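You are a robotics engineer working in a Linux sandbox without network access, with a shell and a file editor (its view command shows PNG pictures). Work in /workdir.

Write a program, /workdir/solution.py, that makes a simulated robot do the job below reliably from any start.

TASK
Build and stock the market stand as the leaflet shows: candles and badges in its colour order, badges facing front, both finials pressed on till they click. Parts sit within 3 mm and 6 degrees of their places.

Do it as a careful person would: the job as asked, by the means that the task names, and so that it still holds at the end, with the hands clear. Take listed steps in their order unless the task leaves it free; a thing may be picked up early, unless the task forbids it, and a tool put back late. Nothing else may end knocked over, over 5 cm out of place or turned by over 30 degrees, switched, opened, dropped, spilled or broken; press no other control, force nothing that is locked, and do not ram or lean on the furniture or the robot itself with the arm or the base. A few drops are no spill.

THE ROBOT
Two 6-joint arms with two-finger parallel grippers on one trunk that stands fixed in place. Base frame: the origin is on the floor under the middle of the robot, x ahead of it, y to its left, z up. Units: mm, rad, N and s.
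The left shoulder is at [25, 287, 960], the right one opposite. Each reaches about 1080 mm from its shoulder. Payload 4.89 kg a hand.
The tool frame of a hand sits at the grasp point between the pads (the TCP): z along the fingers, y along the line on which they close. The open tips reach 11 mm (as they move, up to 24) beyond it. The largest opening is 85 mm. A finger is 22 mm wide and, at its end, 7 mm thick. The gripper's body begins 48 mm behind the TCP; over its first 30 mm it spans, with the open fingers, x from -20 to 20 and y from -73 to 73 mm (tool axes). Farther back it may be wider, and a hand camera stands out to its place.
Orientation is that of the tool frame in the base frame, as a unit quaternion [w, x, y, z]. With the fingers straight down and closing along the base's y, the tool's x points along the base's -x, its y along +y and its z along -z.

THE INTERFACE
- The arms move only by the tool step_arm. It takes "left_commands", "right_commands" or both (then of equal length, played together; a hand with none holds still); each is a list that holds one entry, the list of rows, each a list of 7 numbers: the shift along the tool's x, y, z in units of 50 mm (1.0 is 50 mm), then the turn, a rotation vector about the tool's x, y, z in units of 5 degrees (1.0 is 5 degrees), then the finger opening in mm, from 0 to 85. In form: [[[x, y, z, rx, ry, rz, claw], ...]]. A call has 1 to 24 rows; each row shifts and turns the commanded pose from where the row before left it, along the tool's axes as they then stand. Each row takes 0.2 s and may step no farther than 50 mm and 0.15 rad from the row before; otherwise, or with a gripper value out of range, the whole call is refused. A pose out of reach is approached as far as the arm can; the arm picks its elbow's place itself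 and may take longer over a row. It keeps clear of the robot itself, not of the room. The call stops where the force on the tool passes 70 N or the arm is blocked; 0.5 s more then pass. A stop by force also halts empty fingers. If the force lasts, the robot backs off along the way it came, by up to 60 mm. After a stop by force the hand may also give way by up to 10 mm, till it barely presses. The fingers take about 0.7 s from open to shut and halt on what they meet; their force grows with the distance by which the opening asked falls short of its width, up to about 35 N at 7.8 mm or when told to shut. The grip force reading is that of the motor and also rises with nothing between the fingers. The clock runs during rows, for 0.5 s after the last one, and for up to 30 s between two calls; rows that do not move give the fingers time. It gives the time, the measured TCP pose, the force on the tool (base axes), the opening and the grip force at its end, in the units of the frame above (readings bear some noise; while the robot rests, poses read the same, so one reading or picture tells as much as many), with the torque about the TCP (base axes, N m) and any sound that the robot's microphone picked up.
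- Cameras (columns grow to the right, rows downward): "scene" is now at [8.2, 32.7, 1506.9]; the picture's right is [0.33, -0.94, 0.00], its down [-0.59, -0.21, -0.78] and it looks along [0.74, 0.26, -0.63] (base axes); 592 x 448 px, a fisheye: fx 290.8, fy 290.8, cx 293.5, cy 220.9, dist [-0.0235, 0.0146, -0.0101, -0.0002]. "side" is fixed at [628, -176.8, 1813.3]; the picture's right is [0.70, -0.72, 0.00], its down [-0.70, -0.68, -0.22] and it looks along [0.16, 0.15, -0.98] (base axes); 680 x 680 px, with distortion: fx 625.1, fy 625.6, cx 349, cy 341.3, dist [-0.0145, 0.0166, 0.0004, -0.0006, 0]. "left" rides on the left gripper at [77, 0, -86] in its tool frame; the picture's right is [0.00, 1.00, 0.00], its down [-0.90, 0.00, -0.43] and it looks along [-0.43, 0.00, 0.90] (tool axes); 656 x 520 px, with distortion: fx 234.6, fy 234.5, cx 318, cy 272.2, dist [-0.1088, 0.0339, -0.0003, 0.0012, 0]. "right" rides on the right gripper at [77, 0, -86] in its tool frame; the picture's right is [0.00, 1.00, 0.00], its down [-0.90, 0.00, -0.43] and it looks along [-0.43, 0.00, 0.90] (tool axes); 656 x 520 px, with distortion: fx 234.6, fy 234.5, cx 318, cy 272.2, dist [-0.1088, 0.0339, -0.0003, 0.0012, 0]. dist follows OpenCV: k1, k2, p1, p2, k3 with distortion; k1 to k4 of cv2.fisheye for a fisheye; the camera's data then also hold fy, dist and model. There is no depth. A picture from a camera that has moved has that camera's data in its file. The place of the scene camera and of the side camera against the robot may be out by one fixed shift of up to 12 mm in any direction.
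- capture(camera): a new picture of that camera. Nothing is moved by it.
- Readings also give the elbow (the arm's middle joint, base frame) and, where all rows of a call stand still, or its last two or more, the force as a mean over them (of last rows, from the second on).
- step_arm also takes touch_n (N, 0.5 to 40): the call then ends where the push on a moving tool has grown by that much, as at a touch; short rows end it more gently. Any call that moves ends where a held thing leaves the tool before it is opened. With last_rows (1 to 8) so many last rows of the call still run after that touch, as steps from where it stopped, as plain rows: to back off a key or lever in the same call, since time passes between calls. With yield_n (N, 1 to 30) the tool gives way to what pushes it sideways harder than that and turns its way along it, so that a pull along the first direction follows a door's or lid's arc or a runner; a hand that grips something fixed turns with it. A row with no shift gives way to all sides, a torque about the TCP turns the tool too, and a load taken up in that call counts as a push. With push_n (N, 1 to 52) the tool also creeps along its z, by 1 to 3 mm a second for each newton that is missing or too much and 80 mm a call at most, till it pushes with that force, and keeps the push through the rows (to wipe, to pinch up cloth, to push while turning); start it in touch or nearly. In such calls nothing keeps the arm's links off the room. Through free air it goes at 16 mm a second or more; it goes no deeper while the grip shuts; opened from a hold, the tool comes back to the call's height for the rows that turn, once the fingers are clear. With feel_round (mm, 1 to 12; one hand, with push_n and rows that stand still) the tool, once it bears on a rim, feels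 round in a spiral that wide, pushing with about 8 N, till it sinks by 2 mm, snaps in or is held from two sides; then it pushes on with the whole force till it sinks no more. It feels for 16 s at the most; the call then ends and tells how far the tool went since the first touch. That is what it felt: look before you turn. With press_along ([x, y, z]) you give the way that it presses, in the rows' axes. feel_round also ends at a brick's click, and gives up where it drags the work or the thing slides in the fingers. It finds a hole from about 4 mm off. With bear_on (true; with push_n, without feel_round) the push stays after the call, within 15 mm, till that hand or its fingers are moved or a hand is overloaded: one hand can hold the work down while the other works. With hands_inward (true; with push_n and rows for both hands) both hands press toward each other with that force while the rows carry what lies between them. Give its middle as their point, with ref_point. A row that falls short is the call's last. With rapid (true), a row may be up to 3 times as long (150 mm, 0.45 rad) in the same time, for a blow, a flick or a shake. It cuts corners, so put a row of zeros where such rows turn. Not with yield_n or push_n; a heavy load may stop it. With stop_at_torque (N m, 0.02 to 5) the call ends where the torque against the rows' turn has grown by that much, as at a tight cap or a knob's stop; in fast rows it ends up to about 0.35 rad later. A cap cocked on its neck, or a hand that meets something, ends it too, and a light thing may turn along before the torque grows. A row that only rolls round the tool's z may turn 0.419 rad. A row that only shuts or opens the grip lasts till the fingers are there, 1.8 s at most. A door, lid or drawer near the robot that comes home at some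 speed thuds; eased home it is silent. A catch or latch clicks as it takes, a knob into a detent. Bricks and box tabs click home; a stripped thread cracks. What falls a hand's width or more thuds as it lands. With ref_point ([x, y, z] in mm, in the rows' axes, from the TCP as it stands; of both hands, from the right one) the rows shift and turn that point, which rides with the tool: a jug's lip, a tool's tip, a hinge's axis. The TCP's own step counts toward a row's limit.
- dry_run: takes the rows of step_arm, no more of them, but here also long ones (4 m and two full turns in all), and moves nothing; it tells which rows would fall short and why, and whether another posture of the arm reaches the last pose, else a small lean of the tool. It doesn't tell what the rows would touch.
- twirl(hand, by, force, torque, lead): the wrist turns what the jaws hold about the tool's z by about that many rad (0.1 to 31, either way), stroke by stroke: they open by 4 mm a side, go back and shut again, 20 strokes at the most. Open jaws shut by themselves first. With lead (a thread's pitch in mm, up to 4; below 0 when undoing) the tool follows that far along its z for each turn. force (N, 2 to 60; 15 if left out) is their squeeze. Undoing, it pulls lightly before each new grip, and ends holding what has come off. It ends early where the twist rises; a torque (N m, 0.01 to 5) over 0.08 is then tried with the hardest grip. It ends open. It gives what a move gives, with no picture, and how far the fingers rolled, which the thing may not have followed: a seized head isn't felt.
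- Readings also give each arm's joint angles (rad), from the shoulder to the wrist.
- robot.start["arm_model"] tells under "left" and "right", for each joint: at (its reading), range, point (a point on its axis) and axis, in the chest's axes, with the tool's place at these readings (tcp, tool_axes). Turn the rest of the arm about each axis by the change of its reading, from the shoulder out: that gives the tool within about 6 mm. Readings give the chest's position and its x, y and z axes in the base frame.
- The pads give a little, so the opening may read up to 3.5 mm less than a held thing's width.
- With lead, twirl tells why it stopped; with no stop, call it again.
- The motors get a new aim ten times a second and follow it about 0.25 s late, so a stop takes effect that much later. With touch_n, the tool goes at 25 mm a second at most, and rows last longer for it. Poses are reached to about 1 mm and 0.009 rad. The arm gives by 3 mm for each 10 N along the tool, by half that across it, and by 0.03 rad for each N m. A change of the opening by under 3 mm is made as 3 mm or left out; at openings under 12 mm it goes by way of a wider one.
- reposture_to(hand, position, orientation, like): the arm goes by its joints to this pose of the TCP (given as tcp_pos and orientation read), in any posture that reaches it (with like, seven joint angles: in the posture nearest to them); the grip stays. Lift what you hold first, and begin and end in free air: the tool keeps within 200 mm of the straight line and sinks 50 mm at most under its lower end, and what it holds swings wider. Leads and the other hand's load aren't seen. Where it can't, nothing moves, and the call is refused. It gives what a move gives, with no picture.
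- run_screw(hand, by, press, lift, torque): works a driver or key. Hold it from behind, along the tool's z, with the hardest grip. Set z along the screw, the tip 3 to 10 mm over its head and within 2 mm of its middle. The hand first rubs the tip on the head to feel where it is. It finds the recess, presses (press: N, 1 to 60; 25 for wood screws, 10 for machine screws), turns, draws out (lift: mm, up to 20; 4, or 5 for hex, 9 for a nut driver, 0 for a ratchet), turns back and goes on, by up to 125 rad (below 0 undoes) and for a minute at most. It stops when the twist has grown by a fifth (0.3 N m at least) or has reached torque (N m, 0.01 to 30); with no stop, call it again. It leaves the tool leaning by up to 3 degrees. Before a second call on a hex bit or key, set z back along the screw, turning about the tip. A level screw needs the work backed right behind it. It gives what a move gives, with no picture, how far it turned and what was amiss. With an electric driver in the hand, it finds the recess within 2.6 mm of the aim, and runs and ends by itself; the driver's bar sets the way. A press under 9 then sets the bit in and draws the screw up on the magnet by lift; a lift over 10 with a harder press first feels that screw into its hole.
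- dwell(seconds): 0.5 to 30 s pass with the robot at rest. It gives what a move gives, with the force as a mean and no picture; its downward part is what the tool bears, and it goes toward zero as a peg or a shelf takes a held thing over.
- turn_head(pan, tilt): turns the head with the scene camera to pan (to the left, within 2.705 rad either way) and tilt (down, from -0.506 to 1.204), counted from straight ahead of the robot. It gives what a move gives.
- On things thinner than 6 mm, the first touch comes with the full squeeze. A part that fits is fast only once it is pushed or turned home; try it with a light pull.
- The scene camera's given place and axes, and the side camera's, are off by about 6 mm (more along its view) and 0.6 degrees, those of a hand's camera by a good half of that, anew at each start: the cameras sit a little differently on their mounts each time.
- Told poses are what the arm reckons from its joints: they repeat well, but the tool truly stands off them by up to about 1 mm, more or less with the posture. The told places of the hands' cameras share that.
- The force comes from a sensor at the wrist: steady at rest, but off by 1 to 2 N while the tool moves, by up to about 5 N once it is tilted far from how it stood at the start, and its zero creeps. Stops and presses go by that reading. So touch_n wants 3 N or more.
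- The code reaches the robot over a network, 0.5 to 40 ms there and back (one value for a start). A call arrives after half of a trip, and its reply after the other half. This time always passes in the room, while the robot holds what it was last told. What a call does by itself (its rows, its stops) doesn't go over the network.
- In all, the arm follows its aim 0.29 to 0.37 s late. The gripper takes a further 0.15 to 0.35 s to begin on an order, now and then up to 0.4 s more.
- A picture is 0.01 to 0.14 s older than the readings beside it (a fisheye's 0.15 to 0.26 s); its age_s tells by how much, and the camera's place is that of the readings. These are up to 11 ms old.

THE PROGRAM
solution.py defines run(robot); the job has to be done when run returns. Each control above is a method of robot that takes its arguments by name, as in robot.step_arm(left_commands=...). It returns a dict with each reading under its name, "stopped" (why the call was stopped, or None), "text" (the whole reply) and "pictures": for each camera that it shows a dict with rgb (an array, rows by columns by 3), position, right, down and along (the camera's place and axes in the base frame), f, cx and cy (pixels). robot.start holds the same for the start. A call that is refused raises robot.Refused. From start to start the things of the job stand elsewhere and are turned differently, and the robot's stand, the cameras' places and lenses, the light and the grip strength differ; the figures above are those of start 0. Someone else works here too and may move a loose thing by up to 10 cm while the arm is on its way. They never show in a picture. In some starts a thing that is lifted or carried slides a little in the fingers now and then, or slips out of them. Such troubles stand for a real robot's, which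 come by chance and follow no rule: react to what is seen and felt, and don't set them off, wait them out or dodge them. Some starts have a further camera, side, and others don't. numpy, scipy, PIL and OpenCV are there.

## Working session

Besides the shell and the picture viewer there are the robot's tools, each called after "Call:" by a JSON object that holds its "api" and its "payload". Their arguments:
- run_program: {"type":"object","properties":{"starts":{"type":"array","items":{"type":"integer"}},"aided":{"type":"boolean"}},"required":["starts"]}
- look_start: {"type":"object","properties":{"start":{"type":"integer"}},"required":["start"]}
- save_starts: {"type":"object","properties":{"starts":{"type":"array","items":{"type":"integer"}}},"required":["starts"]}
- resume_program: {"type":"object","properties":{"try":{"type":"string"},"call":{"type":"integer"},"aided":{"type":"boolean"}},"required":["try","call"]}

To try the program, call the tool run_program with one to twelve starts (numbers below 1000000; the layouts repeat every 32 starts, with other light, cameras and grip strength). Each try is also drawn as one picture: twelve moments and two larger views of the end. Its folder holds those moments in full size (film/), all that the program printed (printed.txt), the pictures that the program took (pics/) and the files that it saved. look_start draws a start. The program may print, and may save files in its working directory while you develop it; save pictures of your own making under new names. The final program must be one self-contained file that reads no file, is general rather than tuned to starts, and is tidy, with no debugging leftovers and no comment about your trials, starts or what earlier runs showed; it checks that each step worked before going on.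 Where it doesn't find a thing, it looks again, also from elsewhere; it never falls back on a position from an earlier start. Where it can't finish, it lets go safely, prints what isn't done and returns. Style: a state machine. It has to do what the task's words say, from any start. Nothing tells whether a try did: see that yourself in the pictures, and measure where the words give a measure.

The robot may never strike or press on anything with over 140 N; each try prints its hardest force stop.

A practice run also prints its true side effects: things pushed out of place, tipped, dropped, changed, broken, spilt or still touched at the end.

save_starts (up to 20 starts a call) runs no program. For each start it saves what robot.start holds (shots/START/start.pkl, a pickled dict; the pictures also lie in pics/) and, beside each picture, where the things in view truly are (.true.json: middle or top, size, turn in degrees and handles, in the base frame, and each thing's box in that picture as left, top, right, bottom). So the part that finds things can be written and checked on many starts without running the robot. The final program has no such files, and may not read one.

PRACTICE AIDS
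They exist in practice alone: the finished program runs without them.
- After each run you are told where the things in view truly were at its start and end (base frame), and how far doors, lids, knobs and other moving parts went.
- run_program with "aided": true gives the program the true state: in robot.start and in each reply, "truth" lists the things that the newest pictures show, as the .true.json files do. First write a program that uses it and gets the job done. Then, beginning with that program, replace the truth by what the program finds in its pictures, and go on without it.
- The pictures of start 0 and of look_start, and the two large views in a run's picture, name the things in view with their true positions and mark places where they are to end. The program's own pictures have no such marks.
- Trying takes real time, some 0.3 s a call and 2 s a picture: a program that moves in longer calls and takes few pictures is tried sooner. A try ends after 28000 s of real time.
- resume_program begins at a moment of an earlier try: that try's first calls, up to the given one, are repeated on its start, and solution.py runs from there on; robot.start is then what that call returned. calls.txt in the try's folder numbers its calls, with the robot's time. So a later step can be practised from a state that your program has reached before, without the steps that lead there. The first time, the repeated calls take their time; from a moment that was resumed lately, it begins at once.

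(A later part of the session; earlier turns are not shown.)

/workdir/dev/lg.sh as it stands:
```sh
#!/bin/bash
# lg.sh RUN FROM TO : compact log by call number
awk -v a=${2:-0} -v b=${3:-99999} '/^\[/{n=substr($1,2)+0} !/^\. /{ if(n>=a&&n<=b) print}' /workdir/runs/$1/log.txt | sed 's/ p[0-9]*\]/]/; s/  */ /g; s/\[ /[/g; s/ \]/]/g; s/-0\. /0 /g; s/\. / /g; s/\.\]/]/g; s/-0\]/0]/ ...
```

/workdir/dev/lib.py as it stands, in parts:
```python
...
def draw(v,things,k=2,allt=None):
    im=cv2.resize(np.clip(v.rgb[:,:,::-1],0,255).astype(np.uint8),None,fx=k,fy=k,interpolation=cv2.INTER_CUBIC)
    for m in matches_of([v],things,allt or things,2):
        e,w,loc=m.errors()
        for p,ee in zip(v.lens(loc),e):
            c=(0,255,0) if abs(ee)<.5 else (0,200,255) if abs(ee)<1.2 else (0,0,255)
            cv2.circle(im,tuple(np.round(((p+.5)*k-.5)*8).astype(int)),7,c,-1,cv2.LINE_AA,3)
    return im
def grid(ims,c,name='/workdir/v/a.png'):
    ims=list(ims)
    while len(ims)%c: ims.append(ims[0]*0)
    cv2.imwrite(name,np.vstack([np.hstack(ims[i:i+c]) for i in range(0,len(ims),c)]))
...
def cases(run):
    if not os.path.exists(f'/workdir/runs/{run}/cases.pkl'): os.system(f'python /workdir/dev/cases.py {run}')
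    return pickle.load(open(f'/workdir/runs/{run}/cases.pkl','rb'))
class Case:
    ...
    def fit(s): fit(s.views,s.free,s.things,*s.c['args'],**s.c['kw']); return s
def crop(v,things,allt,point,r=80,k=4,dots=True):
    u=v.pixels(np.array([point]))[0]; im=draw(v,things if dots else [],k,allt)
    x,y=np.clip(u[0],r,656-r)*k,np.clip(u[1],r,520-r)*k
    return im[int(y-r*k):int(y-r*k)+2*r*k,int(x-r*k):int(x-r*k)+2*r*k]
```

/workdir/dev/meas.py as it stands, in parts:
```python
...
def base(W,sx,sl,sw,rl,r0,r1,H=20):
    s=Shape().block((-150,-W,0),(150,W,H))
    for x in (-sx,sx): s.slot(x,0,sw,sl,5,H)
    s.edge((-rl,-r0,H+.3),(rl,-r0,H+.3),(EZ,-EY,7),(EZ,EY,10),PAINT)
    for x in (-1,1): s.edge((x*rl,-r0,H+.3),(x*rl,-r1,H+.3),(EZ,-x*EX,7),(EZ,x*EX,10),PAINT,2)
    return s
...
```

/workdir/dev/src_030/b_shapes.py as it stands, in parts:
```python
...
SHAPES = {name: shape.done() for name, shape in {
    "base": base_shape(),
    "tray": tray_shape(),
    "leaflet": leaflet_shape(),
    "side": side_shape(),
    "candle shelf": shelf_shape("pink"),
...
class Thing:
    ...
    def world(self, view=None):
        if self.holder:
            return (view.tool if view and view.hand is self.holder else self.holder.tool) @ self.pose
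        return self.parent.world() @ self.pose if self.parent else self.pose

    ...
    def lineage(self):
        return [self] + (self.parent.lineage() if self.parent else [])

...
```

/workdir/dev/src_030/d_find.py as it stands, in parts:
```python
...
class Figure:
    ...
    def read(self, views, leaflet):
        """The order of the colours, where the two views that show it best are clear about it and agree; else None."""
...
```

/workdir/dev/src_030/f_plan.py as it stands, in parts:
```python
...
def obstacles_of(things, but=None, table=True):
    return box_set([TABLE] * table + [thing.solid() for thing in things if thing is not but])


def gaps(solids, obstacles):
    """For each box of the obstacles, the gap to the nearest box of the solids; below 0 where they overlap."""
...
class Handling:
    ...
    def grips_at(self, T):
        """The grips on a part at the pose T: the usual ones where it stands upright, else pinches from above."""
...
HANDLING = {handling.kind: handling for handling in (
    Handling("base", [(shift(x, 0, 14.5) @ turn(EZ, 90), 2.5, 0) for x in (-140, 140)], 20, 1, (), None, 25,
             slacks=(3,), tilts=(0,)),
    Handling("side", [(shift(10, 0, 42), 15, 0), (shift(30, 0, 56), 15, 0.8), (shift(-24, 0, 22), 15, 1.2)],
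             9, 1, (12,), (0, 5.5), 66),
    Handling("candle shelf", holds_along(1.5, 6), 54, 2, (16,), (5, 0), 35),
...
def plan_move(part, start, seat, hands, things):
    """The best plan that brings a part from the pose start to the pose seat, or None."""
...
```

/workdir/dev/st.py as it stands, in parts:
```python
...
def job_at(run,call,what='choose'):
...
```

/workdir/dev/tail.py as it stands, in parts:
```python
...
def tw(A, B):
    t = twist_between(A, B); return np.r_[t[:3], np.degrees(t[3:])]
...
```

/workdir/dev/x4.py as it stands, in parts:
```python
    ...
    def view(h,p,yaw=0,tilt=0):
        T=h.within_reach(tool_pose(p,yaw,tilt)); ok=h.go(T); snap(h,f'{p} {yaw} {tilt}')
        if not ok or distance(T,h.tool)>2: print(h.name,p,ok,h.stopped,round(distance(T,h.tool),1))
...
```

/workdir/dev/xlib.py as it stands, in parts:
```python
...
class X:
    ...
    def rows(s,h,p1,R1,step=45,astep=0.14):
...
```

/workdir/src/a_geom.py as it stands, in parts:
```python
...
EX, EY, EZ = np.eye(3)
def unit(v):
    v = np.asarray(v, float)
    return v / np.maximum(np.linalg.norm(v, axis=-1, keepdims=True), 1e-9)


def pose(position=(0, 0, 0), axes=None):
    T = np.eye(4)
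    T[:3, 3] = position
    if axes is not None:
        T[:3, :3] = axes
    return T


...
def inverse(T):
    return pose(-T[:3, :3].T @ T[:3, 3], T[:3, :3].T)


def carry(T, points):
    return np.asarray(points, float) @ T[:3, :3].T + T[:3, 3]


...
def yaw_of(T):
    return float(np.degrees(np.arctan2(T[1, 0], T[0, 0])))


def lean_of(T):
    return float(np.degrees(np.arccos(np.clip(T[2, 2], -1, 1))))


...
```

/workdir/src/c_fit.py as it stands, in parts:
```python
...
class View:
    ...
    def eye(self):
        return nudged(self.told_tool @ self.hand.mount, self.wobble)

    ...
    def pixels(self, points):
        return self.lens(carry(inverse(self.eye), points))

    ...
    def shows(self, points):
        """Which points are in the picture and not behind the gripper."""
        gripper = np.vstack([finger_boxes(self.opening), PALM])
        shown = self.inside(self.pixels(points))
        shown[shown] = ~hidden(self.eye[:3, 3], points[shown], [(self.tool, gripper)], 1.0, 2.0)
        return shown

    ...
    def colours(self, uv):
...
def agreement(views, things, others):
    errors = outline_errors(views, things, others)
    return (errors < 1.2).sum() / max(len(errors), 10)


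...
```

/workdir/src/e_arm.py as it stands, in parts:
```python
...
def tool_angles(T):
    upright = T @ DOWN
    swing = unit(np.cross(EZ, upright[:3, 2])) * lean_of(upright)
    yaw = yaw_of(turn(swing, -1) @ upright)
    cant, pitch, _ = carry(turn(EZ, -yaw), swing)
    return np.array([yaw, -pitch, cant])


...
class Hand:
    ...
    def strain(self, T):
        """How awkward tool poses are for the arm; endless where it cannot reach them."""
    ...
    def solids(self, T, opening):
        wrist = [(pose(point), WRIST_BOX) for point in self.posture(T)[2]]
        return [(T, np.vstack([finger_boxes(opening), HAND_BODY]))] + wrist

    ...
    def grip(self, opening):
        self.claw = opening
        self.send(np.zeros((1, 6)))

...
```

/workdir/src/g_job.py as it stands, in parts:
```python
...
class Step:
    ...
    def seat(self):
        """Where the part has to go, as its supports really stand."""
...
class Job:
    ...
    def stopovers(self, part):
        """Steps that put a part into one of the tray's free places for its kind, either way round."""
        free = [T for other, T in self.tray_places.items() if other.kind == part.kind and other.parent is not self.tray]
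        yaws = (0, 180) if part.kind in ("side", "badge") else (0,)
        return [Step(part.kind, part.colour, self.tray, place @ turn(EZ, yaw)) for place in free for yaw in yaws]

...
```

View /workdir/v/a.png

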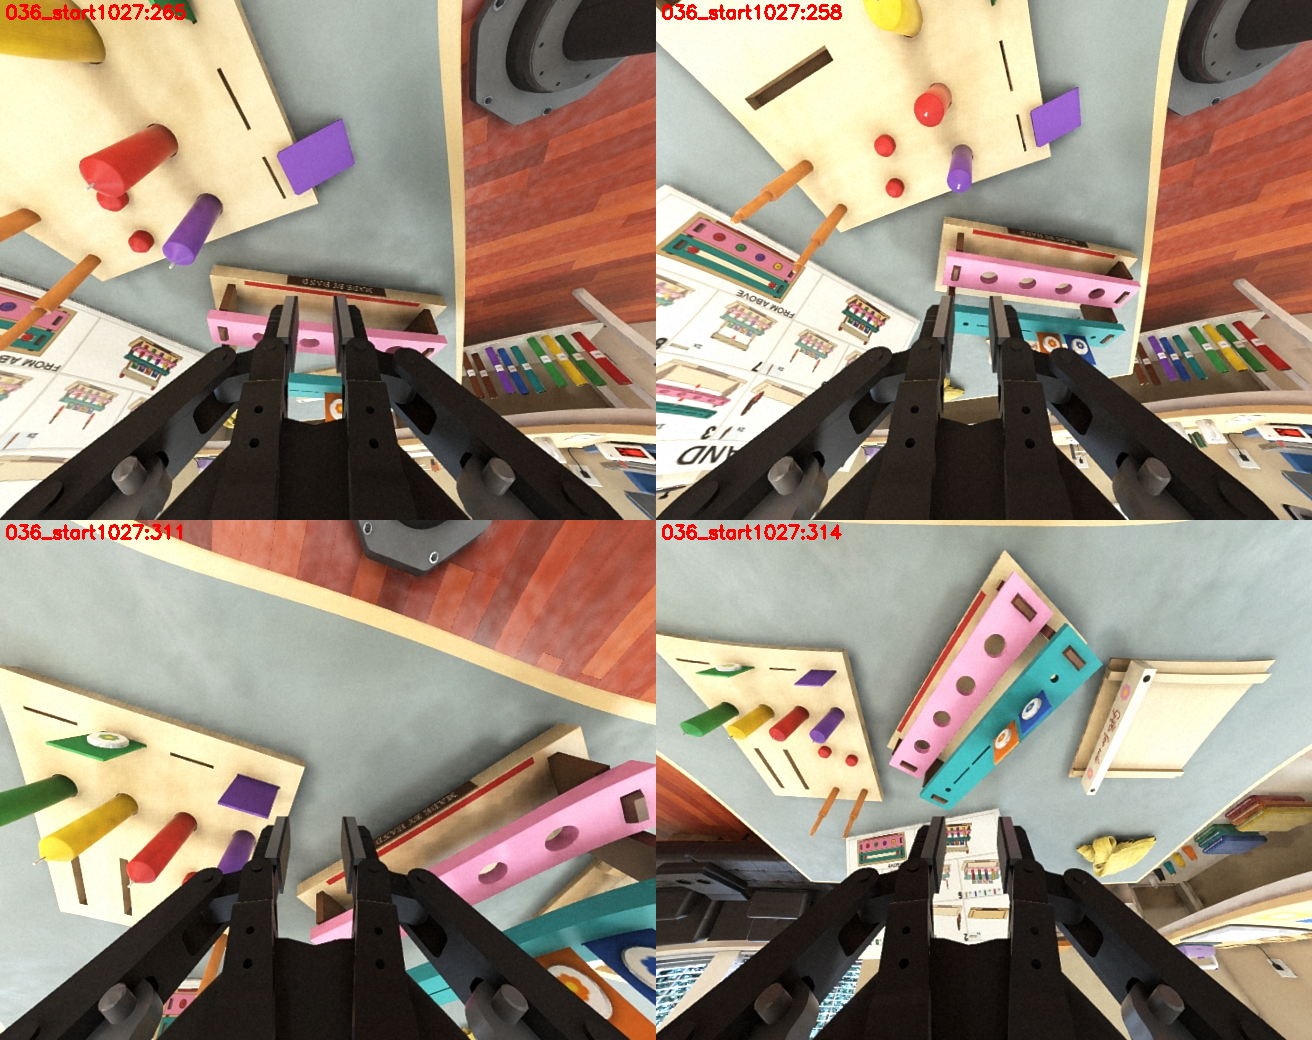

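```bash
cd /workdir && cat > /tmp/t1.py <<'EOF'
exec(open('/workdir/dev/st.py').read())
for call in (265,311):
    J,part=job_at('036_start1027',call)
    step=next(s for s in J.steps if not s.part)
    print(call,part,lean_of(part.world()),part.parent, len(HANDLING['badge'].grips_at(part.world())))
    def show(p): return p and (p.hand.name,tool_angles(p.grip.pose).round(),round(p.cost,1),p.grip.opening)
    print('direct',show(plan_move(part,part.world(),step.seat(),J.hands,J.things)))
    if part.parent: print('home',show(plan_move(part,part.parent.world()@part.home,step.seat(),J.hands,J.things)))
    for o in J.stopovers(part):
        print(o.seat()[:3,3],round(yaw_of(o.seat())),'to',show(plan_move(part,part.world(),o.seat(),J.hands,J.things)),'on',show(plan_move(part,o.seat(),step.seat(),J.hands,J.things)))
    if part.parent:
        H=HANDLING['badge']; obs=obstacles_of(J.things,but=part)
        for h in J.hands:
            for g in H.grips:
                T=part.world()@g.pose; U=step.seat()@g.pose
                if h.strain(T)<np.inf and g.opening<12: print(h.name,tool_angles(g.pose).round(),round(float(h.strain(T)),1),round(gaps(h.solids(T,g.opening),obs).min(),1),'|',round(float(h.strain(U)),1),round(gaps(h.solids(U,g.opening),obs).min(),1))
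EOF
python /tmp/t1.py
```

```text
265 purple badge 113.0891510786894 None 240
direct None
[ 709.2 -167.7  744. ] -94 to None on ('left', array([ 0., -0.,  0.]), np.float64(1.3), 15)
[ 709.2 -167.7  744. ] 86 to ('left', array([ 90., -65.,  -0.]), np.float64(13.8), 46.0) on ('left', array([ 0., -0.,  0.]), np.float64(9.5), 11.5)
[ 704.9 -225.5  744. ] -94 to None on ('right', array([ 0., -0.,  0.]), np.float64(1.8), 15)
[ 704.9 -225.5  744. ] 86 to ('left', array([ 90., -65.,  -0.]), np.float64(14.6), 46.0) on ('right', array([ 0., -0.,  0.]), np.float64(9.7), 11.5)
[ 696.3 -341.2  744. ] -94 to None on ('right', array([ 0., -0.,  0.]), np.float64(1.8), 15)
[ 696.3 -341.2  744. ] 86 to ('left', array([ 90., -65.,  -0.]), np.float64(14.4), 46.0) on ('right', array([ 0., -0.,  0.]), np.float64(9.8), 11.5)
311 purple badge 3.022767435709553 wood tray 36
direct None
home ('left', array([ 0., -0.,  0.]), np.float64(9.3), 11.5)
[ 705.5 -225.8  744. ] -94 to None on ('right', array([ 0., -0.,  0.]), np.float64(1.5), 15)
[ 705.5 -225.8  744. ] 86 to None on ('right', array([ 0., -0.,  0.]), np.float64(3.2), 15)
[ 696.8 -341.5  744. ] -94 to None on ('right', array([ 0., -0.,  0.]), np.float64(1.6), 15)
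[ 696.8 -341.5  744. ] 86 to None on ('right', array([ 0., -0.,  0.]), np.float64(9.5), 11.5)
left [  0. -20.   0.] 0.2 -2.0 | inf 11.8
left [  0. -10.   0.] 0.2 -2.0 | 0.3 11.5
left [ 0. -0.  0.] 0.8 -2.0 | 0.0 6.0
left [180.  -0.   0.] 0.6 -2.0 | 1.5 6.0
left [0. 8. 0.] 1.8 -2.0 | 0.0 2.2
left [180.   8.   0.] 0.1 -2.0 | 1.7 10.3
left [180.  16.   0.] 0.1 -2.0 | 3.1 11.8
left [180.  24.   0.] 0.1 -2.0 | inf 11.8
left [180.  32.   0.] 0.1 -2.0 | inf 11.7
left [180.  40.   0.] 0.1 -14.3 | inf 10.7
left [180.  48.   0.] 0.1 -27.0 | inf 10.3
right [  0. -20.   0.] 0.1 -2.0 | inf 11.8
right [180. -20.   0.] 0.2 -2.0 | 0.2 2.1
right [  0. -10.   0.] 0.1 -2.0 | 0.9 11.5
right [180. -10.   0.] 0.2 -2.0 | 0.2 2.1
right [ 0. -0.  0.] 0.1 -2.0 | 0.3 6.0
right [180.  -0.   0.] 0.2 -2.0 | 0.5 6.0
right [0. 8. 0.] 0.1 -2.0 | 0.1 2.2
right [180.   8.   0.] 0.2 -2.0 | 1.0 10.3
right [ 0. 16.  0.] 0.1 -2.0 | 0.1 2.1
right [180.  16.   0.] 0.2 -2.0 | 1.7 11.8
right [ 0. 24.  0.] 0.1 -1.9 | 0.1 2.1
right [180.  24.   0.] 0.2 -2.0 | inf 11.8
right [ 0. 32.  0.] 0.1 -4.6 | 0.1 2.1
right [180.  32.   0.] 0.2 -2.0 | inf 11.7
right [ 0. 40.  0.] 0.1 -17.0 | 0.1 0.3
right [180.  40.   0.] 0.2 -14.3 | inf 10.7
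right [ 0. 48.  0.] 0.1 -28.8 | 0.1 -8.7
right [180.  48.   0.] 0.3 -27.0 | inf 10.3
```

```bash
cd /workdir && grep -n "TROUBLE\|== " runs/036_start1058/log.txt | sed 's/  */ /g' | cut -c1-120 | head -22; bash dev/lg.sh 036_start1058 195 330 | cut -c1-130
```

```text
26:[37 52s p12] == brown side right [ 0. 16. 0.] 1.1 base
50:[65 108s p17] == brown side right [ 0. -0. 0.] 1.5 base
75:[93 150s p23] == pink candle shelf left [0. 8. 0.] 0.1 base
100:[123 196s p29] == teal badge shelf left [0. 8. 0.] 0.2 base
124:[148 231s p34] == blue badge right [0. 8. 0.] 0.8 base
136:[161 252s p36] TROUBLE bring the part slipped out of the fingers
164:[182 287s p44] == blue badge left [-90. 55. -0.] 6.4 base
208:[259 405s p52] TROUBLE insert the part does not go in
256:[344 506s p60] TROUBLE insert the part does not go in
314:[445 625s p69] TROUBLE insert the part does not go in
382:[558 765s p79] TROUBLE insert the part does not go in
458:[692 926s p90] TROUBLE insert the part does not go in
546:[847 1108s p102] TROUBLE insert the part does not go in
642:[1009 1306s p115] TROUBLE insert the part does not go in
736:[1166 1497s p128] == orange badge right [ 0. -0. 0.] 0.5 base
762:[1199 1546s p134] == purple badge right [180. 8. 0.] 1.0 base
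787:[1227 1586s p140] == green badge right [ 0. -0. 0.] 0.8 base
813:[1257 1628s p146] == yellow candle right [0. 8. 0.] 0.0 base
838:[1284 1669s p152] == purple candle right [0. 8. 0.] 0.0 base
863:[1311 1708s p158] == green candle right [0. 8. 0.] 0.0 base
888:[1338 1749s p164] == red candle right [0. 8. 0.] 0.1 base
913:[1367 1792s p170] == amber post right [ 0. 16. 0.] 0.1 base
[195 321s] grasp 36.0 [0 0.2 -0.1] [0.3 0.3 0.3]
[206 340s] show [0.1 -0.1 0.1 0.7 -0.1 -0.2] [(30, 30), (48, 48)] [0.2 0.1 0.1]
[209 344s] sight part [0 0 -0.1 0 -0.1 0] (27, 30) root [0.3 -1.8 0] 0.72
[211 350s] sink 8 [0.4 3.6 9.6] TOUCH [0.6 0.7 0.7]
[212 350s] sight part [0 -0.1 0.5 -0.2 0 0] (31, 31) root [-0.2 -0.9 0.1] 0.6
[212 350s] gauge [0 0.1 -0.9 0.5 0 0] off [1.6 5.4 9 0 0.1 0.3] (10, 19)
[216 356s] sink 9 [-0.4 0.1 8.7] TOUCH [0 1.3 1.4]
[218 359s] sink 9 [0.5 0 8.9] [-1 0.8 6.9]
[221 362s] sink 9 [-0.2 -0.7 8.6] [-0.9 1.2 6.8]
[224 365s] sink 9 [-2.2 0.7 8.7] [-0.7 1.5 7.4]
[228 370s] sink 8 [-0.1 3.5 8.8] TOUCH [0.9 -0.5 2.3]
[229 370s] sight part [0 0 0.7 -0.2 0 0] (30, 30) root [-0.3 -0.1 0] 0.61
[229 370s] gauge [0 0.2 0 0.3 0 0] off [0 3.9 9 0 0.2 0.2] (9, 19)
[233 376s] sink 9 [0.2 0.7 8.8] [-0.7 0 7.2]
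[236 379s] sink 9 [1.6 -1 8.8] [-0.6 0.1 7.2]
[239 382s] sink 9 [-2.2 0.7 8.9] [-1 0 7.1]
[242 386s] sink 9 [-0.5 -1.3 8.7] [-0.8 0.3 7.6]
[246 391s] sink 8 [0.1 3.9 9] TOUCH [0.5 0.3 1]
[247 391s] sight part [0 -0.1 0.9 -0.3 0 0] (30, 30) root [0 0.2 0] 0.59
[247 391s] gauge [0 0.2 0 0.5 0 0] off [0 4.2 9 0 0.1 -0.2] (9, 19)
[250 395s] sink 9 [-1.2 -0.5 8.9] [-1 1.2 8.8]
[253 398s] sink 9 [1.4 1.1 8.8] [-0.8 -0.5 7.9]
[256 402s] sink 9 [-1.7 0.5 8.7] [-0.6 0.8 7.8]
[259 405s] sink 9 [1.9 -0.8 8.8] [-0.5 1.1 7.4]
[259 405s] TROUBLE insert the part does not go in
[264 411s] again base [724.1 0.9 740] 67.2 [0.3 2.4 0 0 0 -0.1] 1 0.99
[273 422s] show [0 -0.5 1.1 -0.9 0 -0.1] [(29, 29), (48, 48)] [0.3 -0.1 -0.1]
[276 426s] sight part [0 0.1 -0.1 0 0 0] (28, 29) root [-0.1 -1.8 0] 0.72
[278 432s] sink 8 [0.1 3.5 9.8] TOUCH [0.4 0.2 1.3]
[279 432s] sight part [0 -0.1 0.8 -0.2 0 0] (31, 31) root [0 -0.9 0.1] 0.6
[279 432s] gauge [0.1 0.1 -0.9 0.4 0 0] off [1 5.2 9 -0.1 0.1 0.2] (11, 19)
[283 438s] sink 9 [0.3 0.2 9.1] TOUCH [0.3 0.2 1.3]
[285 440s] sink 9 [-0.1 -0.7 9.3] [-0.4 0.8 7.5]
[288 443s] sink 9 [-1.4 1.8 9.1] [-0.5 0.8 7.3]
[291 446s] sink 9 [-1.2 -0.2 9] [-0.7 0.4 7.2]
[295 451s] sink 8 [0.5 3.4 9.1] TOUCH [0.2 -0.1 1.4]
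[296 451s] sight part [0 -0.1 0.9 -0.3 -0.1 0] (29, 30) root [-0.1 0.3 0] 0.58
[296 451s] gauge [0 0.3 0 0.6 -0.1 0] off [0.5 3.5 9 0 -0.2 0.2] (9, 19)
[301 458s] sink 9 [-0.7 0.9 9.1] TOUCH [0.2 0 1.4]
[303 460s] sink 9 [1.8 -0.4 9] [-1.1 -0.1 7.8]
[306 463s] sink 9 [0.7 1.1 8.9] [-0.5 -0.2 7.7]
[309 467s] sink 9 [0.5 -1.6 9.2] [-0.6 0.1 7.8]
[313 472s] sink 8 [0.3 3.7 9.2] TOUCH [0.1 0.6 1.6]
[314 472s] sight part [0 -0.1 1 -0.3 0 0] (30, 30) root [0.2 -0.1 0] 0.6
[314 472s] gauge [0 0.1 0.1 0.1 0 0] off [0.4 3.7 9 -0.1 0.1 0] (9, 19)
[317 476s] sink 9 [1.2 -0.5 8.9] [-0.6 0.7 8]
[320 479s] sink 9 [-0.5 0.9 9] [-0.5 0.6 8.1]
[323 482s] sink 9 [-0.2 -1 8.9] [-0.9 0.8 7.1]
[326 486s] sink 9 [2 0.2 9.1] [-0.9 0.6 7.1]
[330 491s] sink 8 [0.1 3.1 9] TOUCH [0.2 0.3 1.7]
```

```bash
cd /workdir && cat dev/cases.py; bash dev/lg.sh 036_start1058 0 37 | cut -c1-200; bash dev/lg.sh 036_start1058 100 148 | cut -c1-130;  bash dev/lg.sh 036_start1058 1130 1166 | cut -c1-130
```

```text
# replay a run with its own solution.py; save every fit's inputs as plain data
import sys,pickle,os,copy
def make(run):
    G={'__name__':'sol'}; exec(compile(open(f'/workdir/runs/{run}/solution.py').read(),'sol','exec'),G)
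    G['OFFLINE']=1; G['log']=lambda *a,**k:None; G['print']=lambda *a,**k:None
    out=[]; fit=G['fit']; V=G['View']; init=V.__init__
    def vinit(s,*a): init(s,*a); s.call=G['CLOCK']['calls']
    V.__init__=vinit
    rec=G['Recorder'](None,G['load_record'](run)); job=G['Job'](rec)
    def spy(views,free,others,*a,**k):
        allt=list(dict.fromkeys([*others,*free]))
        st=sys._getframe(1); names=[]
        while st: names.append(st.f_code.co_name); st=st.f_back
        c=dict(call=G['CLOCK']['calls'],who=names[:3],args=a,kw=k,step=str(job.step),
          things=[(t.kind,t.colour,t.pose.copy(),allt.index(t.parent) if t.parent else None,t.holder.name if t.holder else None,t.pivot.copy()) for t in allt],
          free={allt.index(t):v for t,v in free.items()},part=allt.index(job.plan.part) if job.plan and job.plan.part in allt else None,
          views=[(v.call,v.hand.name,v.opening,v.wobble.copy()) for v in views],
          hands={h.name:(h.mount.copy(),h.gain.copy(),h.tool.copy()) for h in job.hands})
        r=fit(views,free,others,*a,**k); c['after']=[t.pose.copy() for t in allt]; out.append(c); return r
    G['fit']=spy
    try: job.run()
    except SystemError as e: print(e)
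    pickle.dump(out,open(f'/workdir/runs/{run}/cases.pkl','wb'))
if __name__=='__main__':
    for r in sys.argv[1:]: make(r)
[16 16s] find base 0.8 [721.8 2.8 740] 67.3 0.0 0.93
[16 16s] find tray 0.7 [839.7 -311.7 740] -90.0 0.0 0.57
[16 16s] find leaflet 1.0 [1059.1 -16 739.6] -76.3 0.1 0.97
[21 29s] calibrate [724.5 1.2 740] 67.03 [(0.9), (0.62), (0.56), (1.0), (0.42), (1.0), (0.59), (0.95), (0.98)]
[21 29s] badge ['purple', 'blue', 'green', 'orange'] 1.43
[21 29s] candle ['purple', 'red', 'yellow', 'green'] 1.27
[21 29s] finial 1.0 [-90 13.7 16]
[21 29s] finial 1.0 [-30.1 17.9 16]
[37 52s] calibrate [724.3 0.9 740] 67.07 [(0.9), (1.0), (1.0), (0.95), (0.99), (0.81), (0.97), (0.99), (0.97)]
[37 52s] find candle shelf 0.69 [875.2 373.5 755.1] 1.3 3.9 0.97
[37 52s] find badge shelf 0.88 [792 272.1 756] -3.4 0.2 0.88
[37 52s] find sign 0.71 [758.1 210.4 752.5] -1.3 3.7 0.98
[37 52s] rack [875.2 373.5 755.1] 0.93
[37 52s] rack [792 272.1 756] 0.99
[37 52s] rack [758.1 210.4 752.5] 0.98
[37 52s] area [576 1276 -612 616]
[37 52s] figure 0.46 0.98 0.12 ['blue', 'orange', 'purple', 'green']
[37 52s] figure 0.42 0.98 0.1 ['blue', 'orange', 'purple', 'green']
[37 52s] figure 0.36 0.99 0.25 ['yellow', 'purple', 'green', 'red']
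[37 52s] figure 0.26 0.98 0.22 ['yellow', 'purple', 'green', 'red']
[37 52s] == brown side right [0 16 0] 1.1 base
[105 172s] grasp 54.0 [-0.6 0 0.2] [-0.4 0.2 -0.2]
[110 180s] sight part [-0.3 0.1 0.4 0 -0.1 0] (121, 135) root [-0.3 -0.7 0] 0.98
[112 181s] sight part [-0.1 0 0.1 0 0 0] (124, 135) root [-0.1 0.2 0.1] 1.0
[114 186s] sink 8 [5 -0.7 16.7] TOUCH [0.3 -0.1 1.5]
[115 186s] sight part [0 0 0.6 0.1 -0.3 0] (124, 135) root [-0.2 0 0] 0.97
[115 186s] gauge [0.7 0 -0.6 0.1 0.2 0] off [6 -0.6 16.1 0 -0.1 0.1] (124, 135)
[119 192s] sink 9 [0.1 0.4 -0.2] TOUCH [0.1 0.4 2]
[123 196s] verify [-0.2 0.2 0.1 0.1 -0.2 0] (195, 202) 0.92
[123 196s] == teal badge shelf left [0 8 0] 0.2 base
[133 209s] grasp 54.0 [-0.5 0.5 0.1] [0.5 -0.1 -0.1]
[137 215s] sight part [0.4 0.1 0 0.3 0 0.1] (160, 167) root [-0.2 0.4 -0.2] 0.98
[139 220s] sink 8 [5.5 -0.1 16.1] TOUCH [-0.2 0 2.2]
[140 220s] sight part [0 0 0.1 0.2 -0.1 0] (159, 167) root [0.2 -0.3 0.2] 0.98
[140 220s] gauge [0.1 0.1 -0.3 0.3 0.2 0] off [5.9 0.5 16 0.2 0.2 -0.4] (160, 170)
[144 227s] sink 9 [0.1 0.1 -0.2] TOUCH [0.1 0 2.4]
[148 231s] verify [-0.4 0.2 0.3 -0.1 0 -0.1] (211, 213) 0.99
[148 231s] == blue badge right [0 8 0] 0.8 base
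[1131 1456s] sink 8 [0.2 3.7 9.3] TOUCH [0 0.1 1]
[1132 1456s] sight part [0 -0.2 0.4 -0.2 0 0] (20, 22) root [-0.3 0.2 0] 0.68
[1132 1456s] gauge [0 0.1 0 0.2 0 0] off [0.2 3.8 9.1 -0.3 0.1 0.1] (20, 22)
[1135 1461s] sink 9 [-2.1 1.5 9.2] TOUCH [-0.1 -0.1 1.2]
[1137 1464s] sink 9 [-1.3 -1.7 9] TOUCH [0.1 -0.3 1.2]
[1140 1467s] sink 9 [1.8 -0.9 9.4] [-0.8 0.2 7.8]
[1143 1470s] sink 9 [0.2 -1 9.2] TOUCH [0.5 -0.2 1.1]
[1146 1475s] sink 8 [0.2 3.7 9.2] TOUCH [-0.3 0.1 1.2]
[1147 1475s] sight part [0 -0.2 0.3 -0.2 0 0] (20, 22) root [0.1 -0.2 0] 0.68
[1147 1475s] gauge [0 0 -0.1 -0.1 0 0] off [0.3 4 9.1 -0.4 0.1 -0.2] (20, 22)
[1151 1480s] sink 9 [0.8 -1.1 9.1] [-1 0.6 7.7]
[1154 1484s] sink 9 [3.1 -0.2 9.3] TOUCH [-0.9 -0.7 1]
[1157 1487s] sink 9 [-2.3 -1.7 9] [-1 0.1 7.7]
[1161 1492s] sink 9 [0.7 3.2 0.2] TOUCH [-0.1 0.4 1.9]
[1166 1497s] verify [-0.1 -0.2 0 4.4 -0.3 -0.3] (61, 62) 1.0
[1166 1497s] == orange badge right [0 0 0] 0.5 base
```

```bash
cd /workdir && sed -i "s/        allt=list(dict.fromkeys/        if G['CLOCK']['calls']>int(os.environ.get('UPTO',9999)): raise SystemError('limit')\n        allt=list(dict.fromkeys/" dev/cases.py && UPTO=300 python dev/cases.py 036_start1058 && cat > /tmp/t2.py <<'EOF'
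exec(open('/workdir/dev/lib.py').read())
run='036_start1058'
cs=[c for c in cases(run) if c['call']==209]
for c in cs: print(c['who'],c['args'],len(c['free']), (c['after'][0]-c['things'][0][2])[:3,3])
C=Case(run,[c for c in cs if 'track' in c['who']][0])
grp=[t for t in C.things if C.base in t.lineage()]
print(agreement(C.views,grp,C.things))
a=draw(C.view,grp,2,C.things)
D=Case(run,[c for c in cases(run) if c['call']==212 and 'track' in c['who']][0],after=True)
grp=[t for t in D.things if D.base in t.lineage()]
b=draw(D.view,grp,2,D.things)
grid([a[:800],b[:800]],1)
EOF
python /tmp/t2.py
```

```text
limit
['track_load', 'sight', 'bring'] ((5, 3, 2),) 1 [0. 0. 0.]
['track', 'sight', 'bring'] ((5, 3, 2),) 5 [-0.2  0.8  0. ]
['refit', 'track', 'sight'] ((16, 10, 6, 3, 2),) 5 [ 2.  -1.2 -0. ]
0.6106750392464678
```

View /workdir/v/a.png

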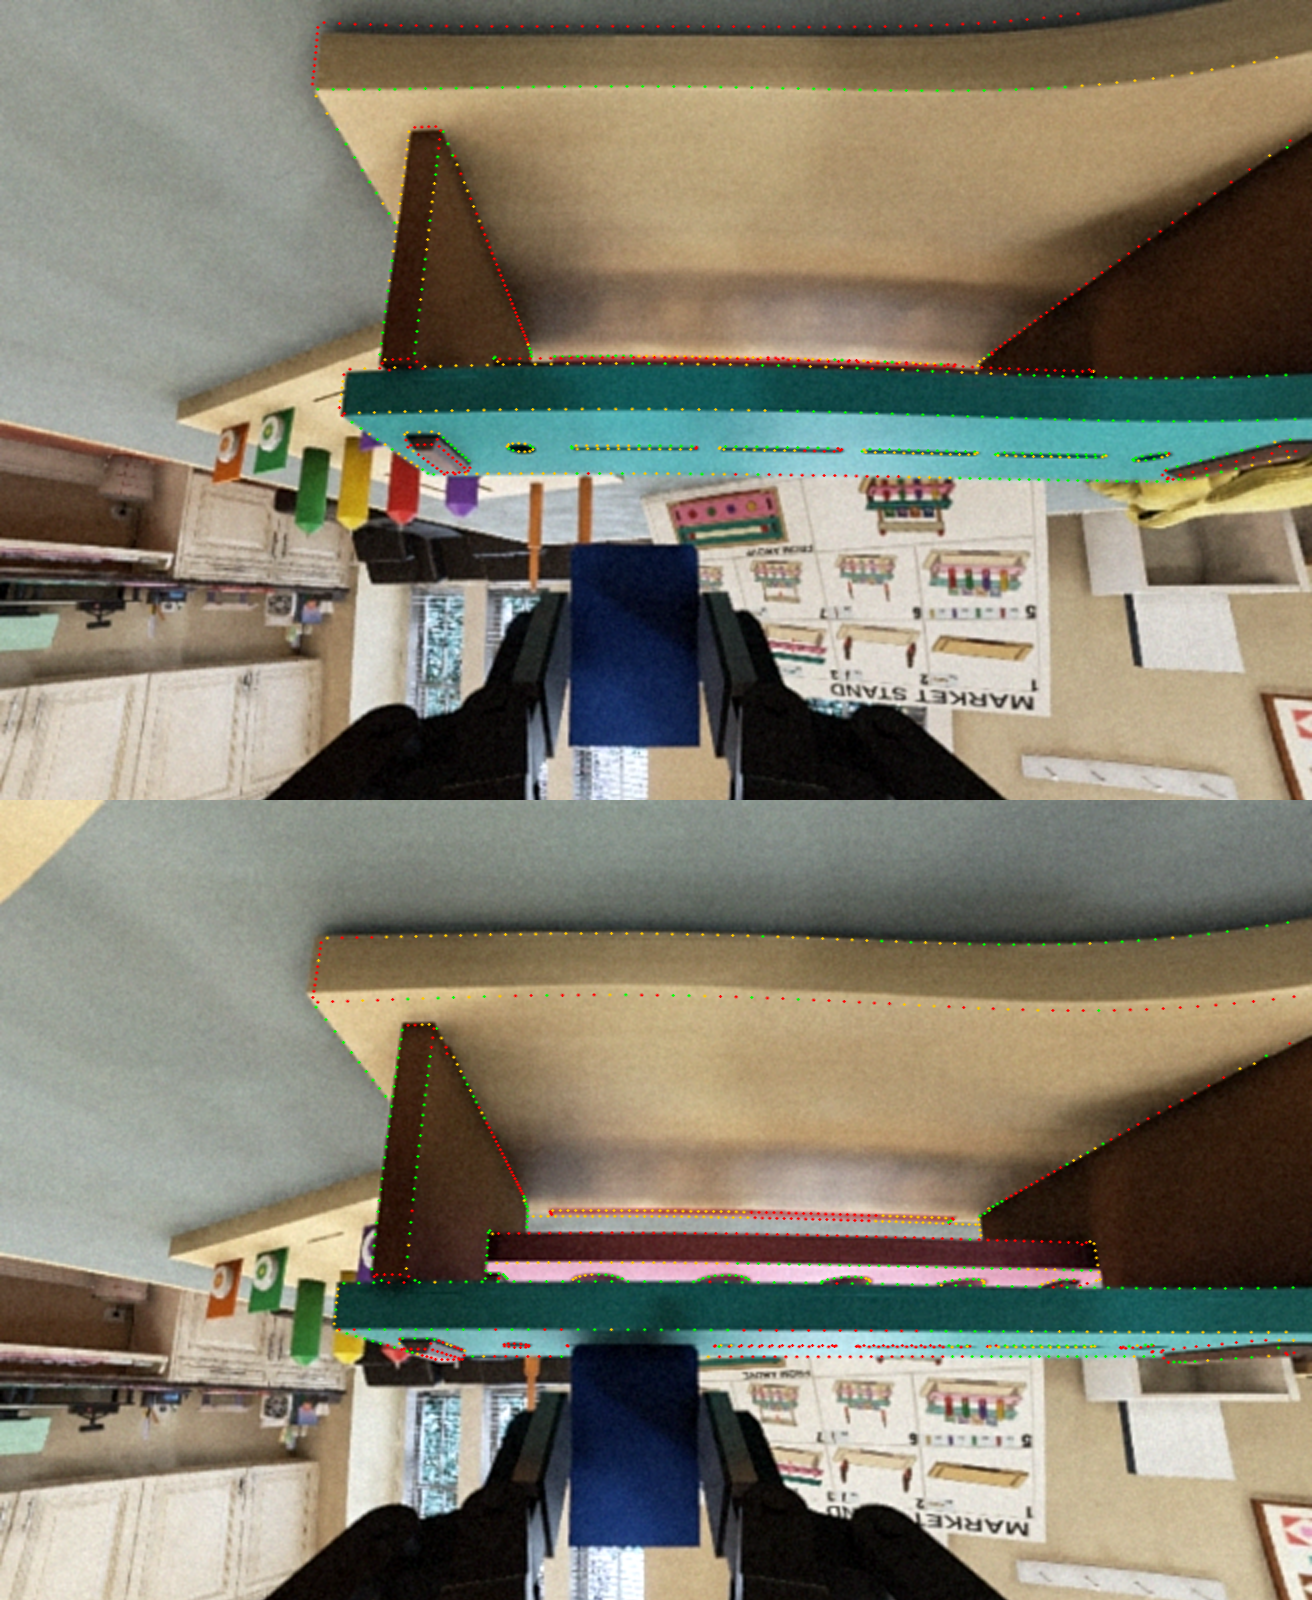

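```bash
cd /workdir && ls runs/*/cases.pkl | head -20; cat > /tmp/t3.py <<'EOF'
exec(open('/workdir/dev/lib.py').read())
def base_with(zb):
    S=copy.copy(SHAPES['base']); r=S.rows.copy(); m=(r[:,2]<0.01); r[m,2]=zb; S.rows=r; return S
run='036_start1058'
for call in (209,212):
  for zb in (0,1,2,3,4):
    C=Case(run,[c for c in cases(run) if c['call']==call and 'track' in c['who']][0])
    C0=Case(run,[c for c in cases(run) if c['call']==209 and 'track' in c['who']][0])
    for t,u in zip(C.things,C0.things):
        if not t.holder: t.pose=u.pose
    C.base.shape=base_with(zb); p0=C.base.pose.copy()
    grp=[t for t in C.things if C.base in t.lineage()]
    C.fit(); print(call,zb,round(agreement(C.views,grp,C.things),2),tw(p0,C.base.pose)[[0,1,5]],C.view.wobble[:3])
EOF
python /tmp/t3.py; python - <<'EOF'
import json,glob
for f in glob.glob('/workdir/shots/0/pics/*.true.json')[:1]:
    for t in json.load(open(f))['things']: print(t['name'],t['size'],t['centre'])
EOF
```

```text
runs/009_start0/cases.pkl
runs/009_start12/cases.pkl
runs/009_start17/cases.pkl
runs/009_start26/cases.pkl
runs/009_start5/cases.pkl
runs/009_start9/cases.pkl
runs/010_start111/cases.pkl
runs/036_start1058/cases.pkl
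209 0 0.66 [ 0.6  0.4 -0. ] [-0.  -0.1  0. ]
209 1 0.74 [ 0.3 -1.1 -0. ] [-0.  -0.3  0. ]
209 2 0.73 [ 0.4 -0.2  0. ] [-0.  -0.1  0. ]
209 3 0.74 [ 0.6  0.5 -0. ] [-0.  -0.1  0. ]
209 4 0.72 [ 0.6  1.1 -0. ] [-0.  -0.5  0.1]
212 0 0.56 [0.4 0.1 0. ] [-0.  0.  0.]
212 1 0.62 [ 0.2 -1.7  0. ] [-0.  -0.4 -0. ]
212 2 0.64 [ 0.2 -0.7  0. ] [-0.  -0.2 -0. ]
212 3 0.64 [ 0.5  0.1 -0. ] [-0.  -0.1  0. ]
212 4 0.63 [ 0.6  1.1 -0. ] [-0.  -0.2  0.1]
stall stand base [300.0, 142.0, 20.0] [777.0, -14.0, 750.0]
stepped side [9.0, 120.0, 100.0] [950.0, -340.0, 794.0]
stepped side [9.0, 120.0, 100.0] [950.0, -395.0, 794.0]
badge shelf [280.0, 54.0, 12.0] [847.0, 276.0, 762.0]
candle shelf [280.0, 54.0, 12.0] [848.0, 366.0, 762.0]
badge card [36.0, 6.0, 56.0] [757.0, -276.0, 772.0]
badge card [36.0, 6.0, 56.0] [757.0, -392.0, 772.0]
badge card [36.0, 6.0, 56.0] [757.0, -218.0, 772.0]
badge card [36.0, 6.0, 56.0] [757.0, -334.0, 772.0]
stall candle [22.0, 22.0, 85.0] [825.0, -334.0, 786.0]
stall candle [22.0, 22.0, 85.0] [825.0, -218.0, 786.0]
stall candle [22.0, 22.0, 85.0] [825.0, -392.0, 786.0]
stall candle [22.0, 22.0, 85.0] [825.0, -276.0, 786.0]
sign post [14.0, 14.0, 127.0] [995.0, -215.0, 809.0]
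sign post [14.0, 14.0, 127.0] [995.0, -275.0, 809.0]
stall sign [224.0, 16.0, 36.0] [846.0, 201.0, 774.0]
```

```bash
cd /workdir && UPTO=160 python dev/cases.py 036_start1037 036_start248 036_start1089; cat > /tmp/t4.py <<'EOF'
exec(open('/workdir/dev/lib.py').read())
for run in ('036_start1058','036_start1037','036_start248','036_start1089'):
    c=[c for c in cases(run) if 'calibrate' in c['who']][-1]
    C=Case(run,c,after=True)
    for th,(L,W,H) in ((C.things[0],(150,70,20)),(C.things[1],(120,145,16))):
      out=[]
      for v in C.views:
        for n,t,d,e in ((EY,EX,W,L),(-EY,EX,W,L),(EX,EY,L,W),(-EX,EY,L,W)):
            s=np.linspace(-e*.9,e*.9,60); zs=np.arange(-5,H+5,.1)
            pts=carry(th.pose,d*n+s[:,None,None]*t+zs[None,:,None]*EZ)
            ok=v.shows(pts[:,0])&v.shows(pts[:,-1])
            if ok.sum()<25 or (carry(inverse(th.pose),v.eye[:3,3])@n<d): continue
            uv=v.pixels(pts[ok]); al=unit(uv[-1,0]-uv[0,0]); px=abs(np.cross(uv[len(uv)//2,-1]-uv[len(uv)//2,0],al))/(H+10)
            if px<0.45: continue
            prof=v.colours(uv).mean(0); g=np.linalg.norm(gaussian_filter1d(prof,4,axis=0,order=1,mode='nearest'),axis=1)
            ch=gaussian_filter1d(prof[:,0]/prof[:,2],4,order=1,mode='nearest')
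            lo=zs<7; hi=zs>H-4
            out.append(f"{n[:2].astype(int)} {px:.1f}: {zs[lo][g[lo].argmax()]:.1f}/{zs[lo][ch[lo].argmax()]:.1f}..{zs[hi][g[hi].argmax()]:.1f}")
      print(run,th.kind,' | '.join(out))
EOF
python /tmp/t4.py 2>&1 | grep -v Deprec | grep -v "px=abs"
```

```text
limit
limit
limit
036_start1058 base [ 0 -1] 0.5: 4.7/1.5..22.3 | [1 0] 0.6: -3.0/7.0..24.5
036_start1058 tray [-1  0] 0.5: -0.1/-1.3..15.9
036_start1037 base 
036_start1037 tray [-1  0] 0.5: 1.4/0.9..16.7
036_start248 base [0 1] 0.5: 2.6/0.4..19.2 | [0 1] 0.6: 2.2/0.5..19.1 | [ 0 -1] 0.5: -0.9/7.0..24.1
036_start248 tray [-1  0] 0.6: -0.2/6.8..20.4
036_start1089 base [1 0] 0.6: 3.1/1.0..19.9
036_start1089 tray [-1  0] 0.5: 0.3/-0.2..15.7 | [-1  0] 0.5: 1.4/0.8..16.6
```

```bash
cd /workdir && cat > /tmp/t5.py <<'EOF'
exec(open('/workdir/dev/lib.py').read())
run='036_start1058'
C=Case(run,[c for c in cases(run) if c['call']==209 and 'track' in c['who']][0])
ims=[crop(C.view,[C.base],C.things,carry(C.base.pose,(-150,70,10)),r=40,k=8,dots=d) for d in (False,True)]
D=Case(run,[c for c in cases(run) if c['call']==212 and 'track' in c['who']][0]); D.base.pose=C.base.pose
ims+=[crop(D.view,[D.base],D.things,carry(C.base.pose,(-150,70,10)),r=40,k=8,dots=d) for d in (False,True)]
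grid(ims,2)
zs=np.arange(-10,26,1.)
for v in (C.view,D.view):
    pts=carry(C.base.pose,70*EY+np.linspace(-120,-20,60)[:,None,None]*EX+zs[None,:,None]*EZ)
    print(np.c_[zs,v.colours(v.pixels(pts)).mean(0)].round().astype(int).T)
EOF
python /tmp/t5.py
```

```text
[[-10  -9  -8  -7  -6  -5  -4  -3  -2  -1   0   1   2   3   4   5   6   7   8   9  10  11  12  13  14  15  16  17  18  19  20  21  22  23  24  25]
 [ 95  95  94  93  90  88  85  80  76  70  59  51  47  78 116 118 120 123 125 124 125 126 125 127 132 134 135 138 140 144 174 201 197 194 193 191]
 [ 98  98  98  97  94  92  89  84  80  74  64  56  49  70 101 100 101 105 106 105 105 106 105 107 111 112 114 117 118 122 152 179 175 171 170 167]
 [ 91  90  90  89  86  84  81  78  74  69  60  53  43  55  75  70  71  73  73  73  73  73  72  74  78  79  80  83  84  85 112 137 132 129 127 125]]
[[-10  -9  -8  -7  -6  -5  -4  -3  -2  -1   0   1   2   3   4   5   6   7   8   9  10  11  12  13  14  15  16  17  18  19  20  21  22  23  24  25]
 [109 107 106 104 100  97  92  86  80  72  59  51  47  86 119 122 128 130 130 131 132 132 134 137 140 142 144 145 146 149 181 203 202 199 197 195]
 [116 113 111 109 106 102  97  91  85  77  65  56  49  79 104 105 110 112 111 112 112 113 114 117 120 121 123 124 125 128 159 180 180 177 174 171]
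 [107 105 103 101  98  94  90  85  80  73  62  54  43  62  76  74  77  79  78  78  78  78  79  82  84  85  87  88  89  90 116 134 134 132 129 127]]
```

View /workdir/v/a.png

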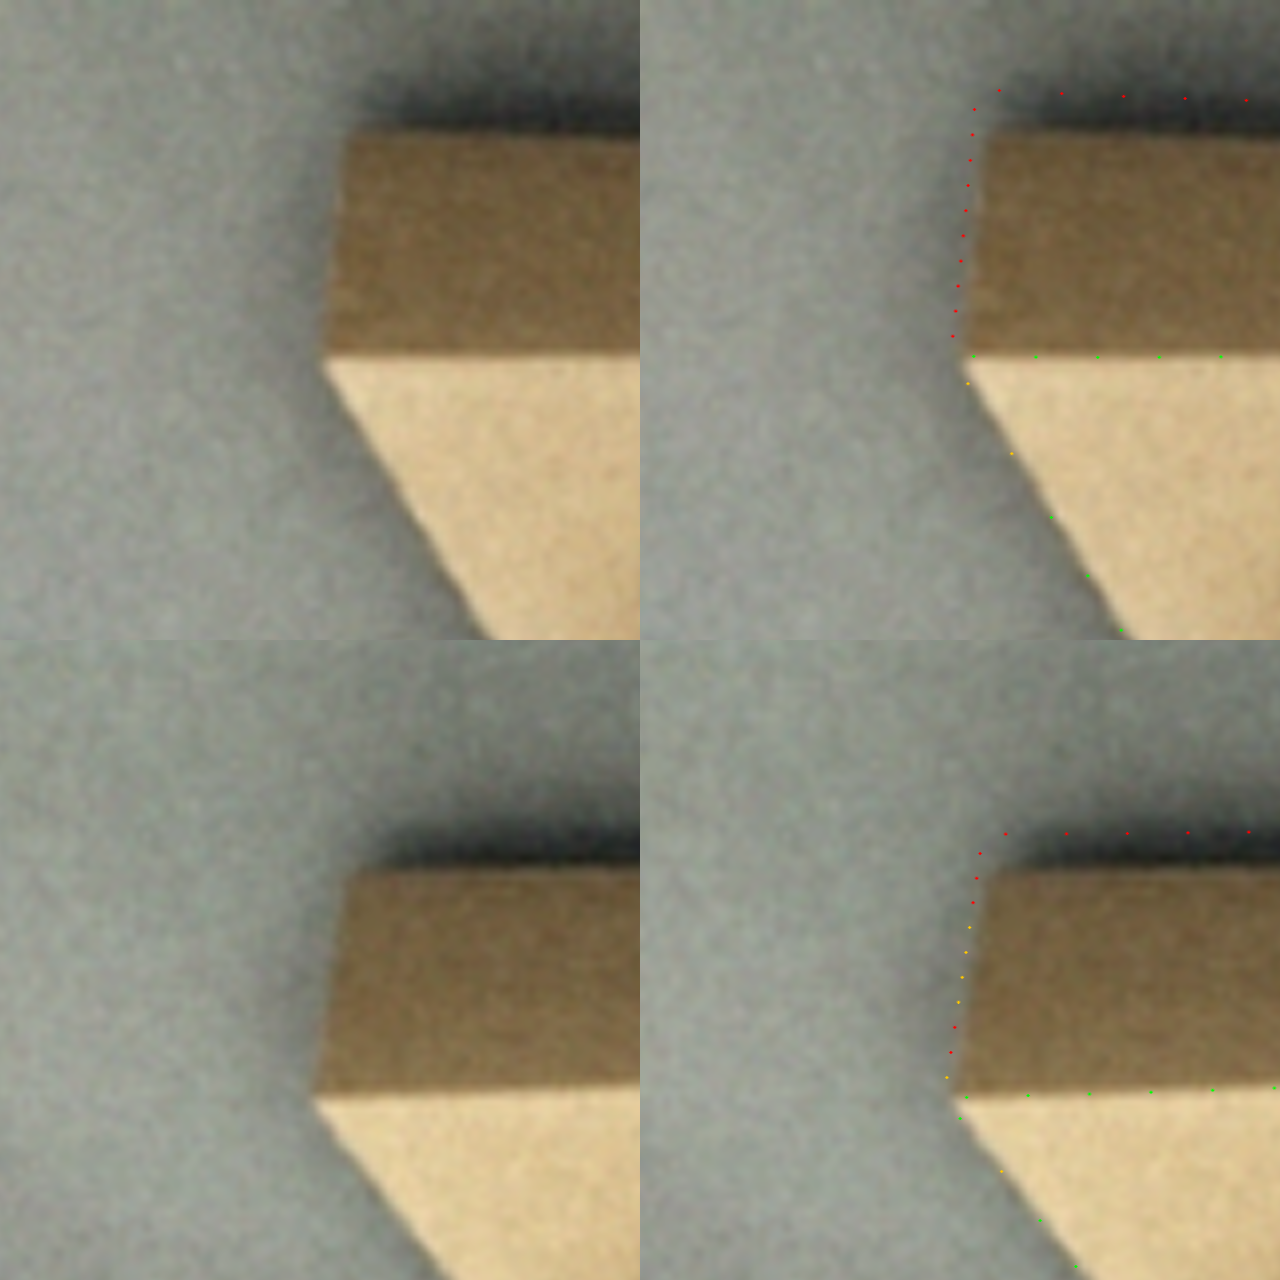

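```bash
cd /workdir && cat dev/ed.py dev/surv.py; cat dev/fin.py | head -60
```

```text
def edit(p,*pairs):
    p='/workdir/src/'+p; s=open(p).read()
    for a,b in pairs:
        assert s.count(a)==1,(p,a,s.count(a)); s=s.replace(a,b)
    open(p,'w').write(s)
def between(p,a,b,new):
    p='/workdir/src/'+p; s=open(p).read(); i=s.index(a); j=s.index(b,i) if b else len(s); open(p,'w').write(s[:i]+new+s[j:])
# offline survey on the pictures of runs, with an extra colour cast: surv.py 'r,g,b' RUN...
exec(open('/workdir/dev/fin.py').read())
def survey_run(run,mul,verbose=0):
    global OFFLINE; OFFLINE=verbose
    n=int(run.split('start')[1]); st=pickle.load(open('/workdir/shots/0/start.pkl','rb')); r=R0(st); r.Refused=KeyError; J=Job(r)
    q={c:[f for k,cam,f in pics_of(run) if cam==c and k] for c in('left','right')}
    def look_from(hand,T):
        p=load_pic(q[hand.name].pop(0)); p['rgb']=np.clip(p['rgb']*np.float32(mul),0,255).round(); return View(hand,p,20.7)
    J.look_from=look_from; out=''
    try:
        J.survey(); out+='S '
        if q['left']: J.survey_rack(); out+='R '; J.read_leaflet(); out+='L '+''.join(s.colour[0] for s in J.steps[4:12])
    except Trouble as t: out+='TROUBLE '+str(t)
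    TT=true_things(n)
    return J,out+' '+''.join((p.colour or '?')[0] for p in J.parts[4:12])+' '+' '.join('%.1f'%np.hypot(*(t.pose-TT[t.kind].pose)[:2,3]) for t in J.things if t.kind in TT)+f' {J.left.cast} {J.right.cast}'
if __name__=='__main__':
    import io,contextlib
    np.set_printoptions(precision=2)
    for run in sys.argv[2:]:
        with contextlib.redirect_stdout(io.StringIO()): o=survey_run(run,eval(sys.argv[1]))[1]
        print(run,o,flush=True)
exec(open('/workdir/dev/lib.py').read())
def pics_of(run):
    out=[]
    for f in sorted(glob.glob(f'/workdir/runs/{run}/pics/*.png'),key=lambda f:int(os.path.basename(f).split('_')[0])):
        n,cam=os.path.basename(f)[:-4].split('_')
        if cam in('left','right'): out.append((int(n),cam,f))
    return out
def load_pic(f): return dict(json.load(open(f[:-4]+'.json')),rgb=cv2.imread(f)[:,:,::-1])
def hands_of(run):
    st=pickle.load(open('/workdir/shots/0/start.pkl','rb')); return {k:Hand(R0(st),k) for k in('left','right')}
```

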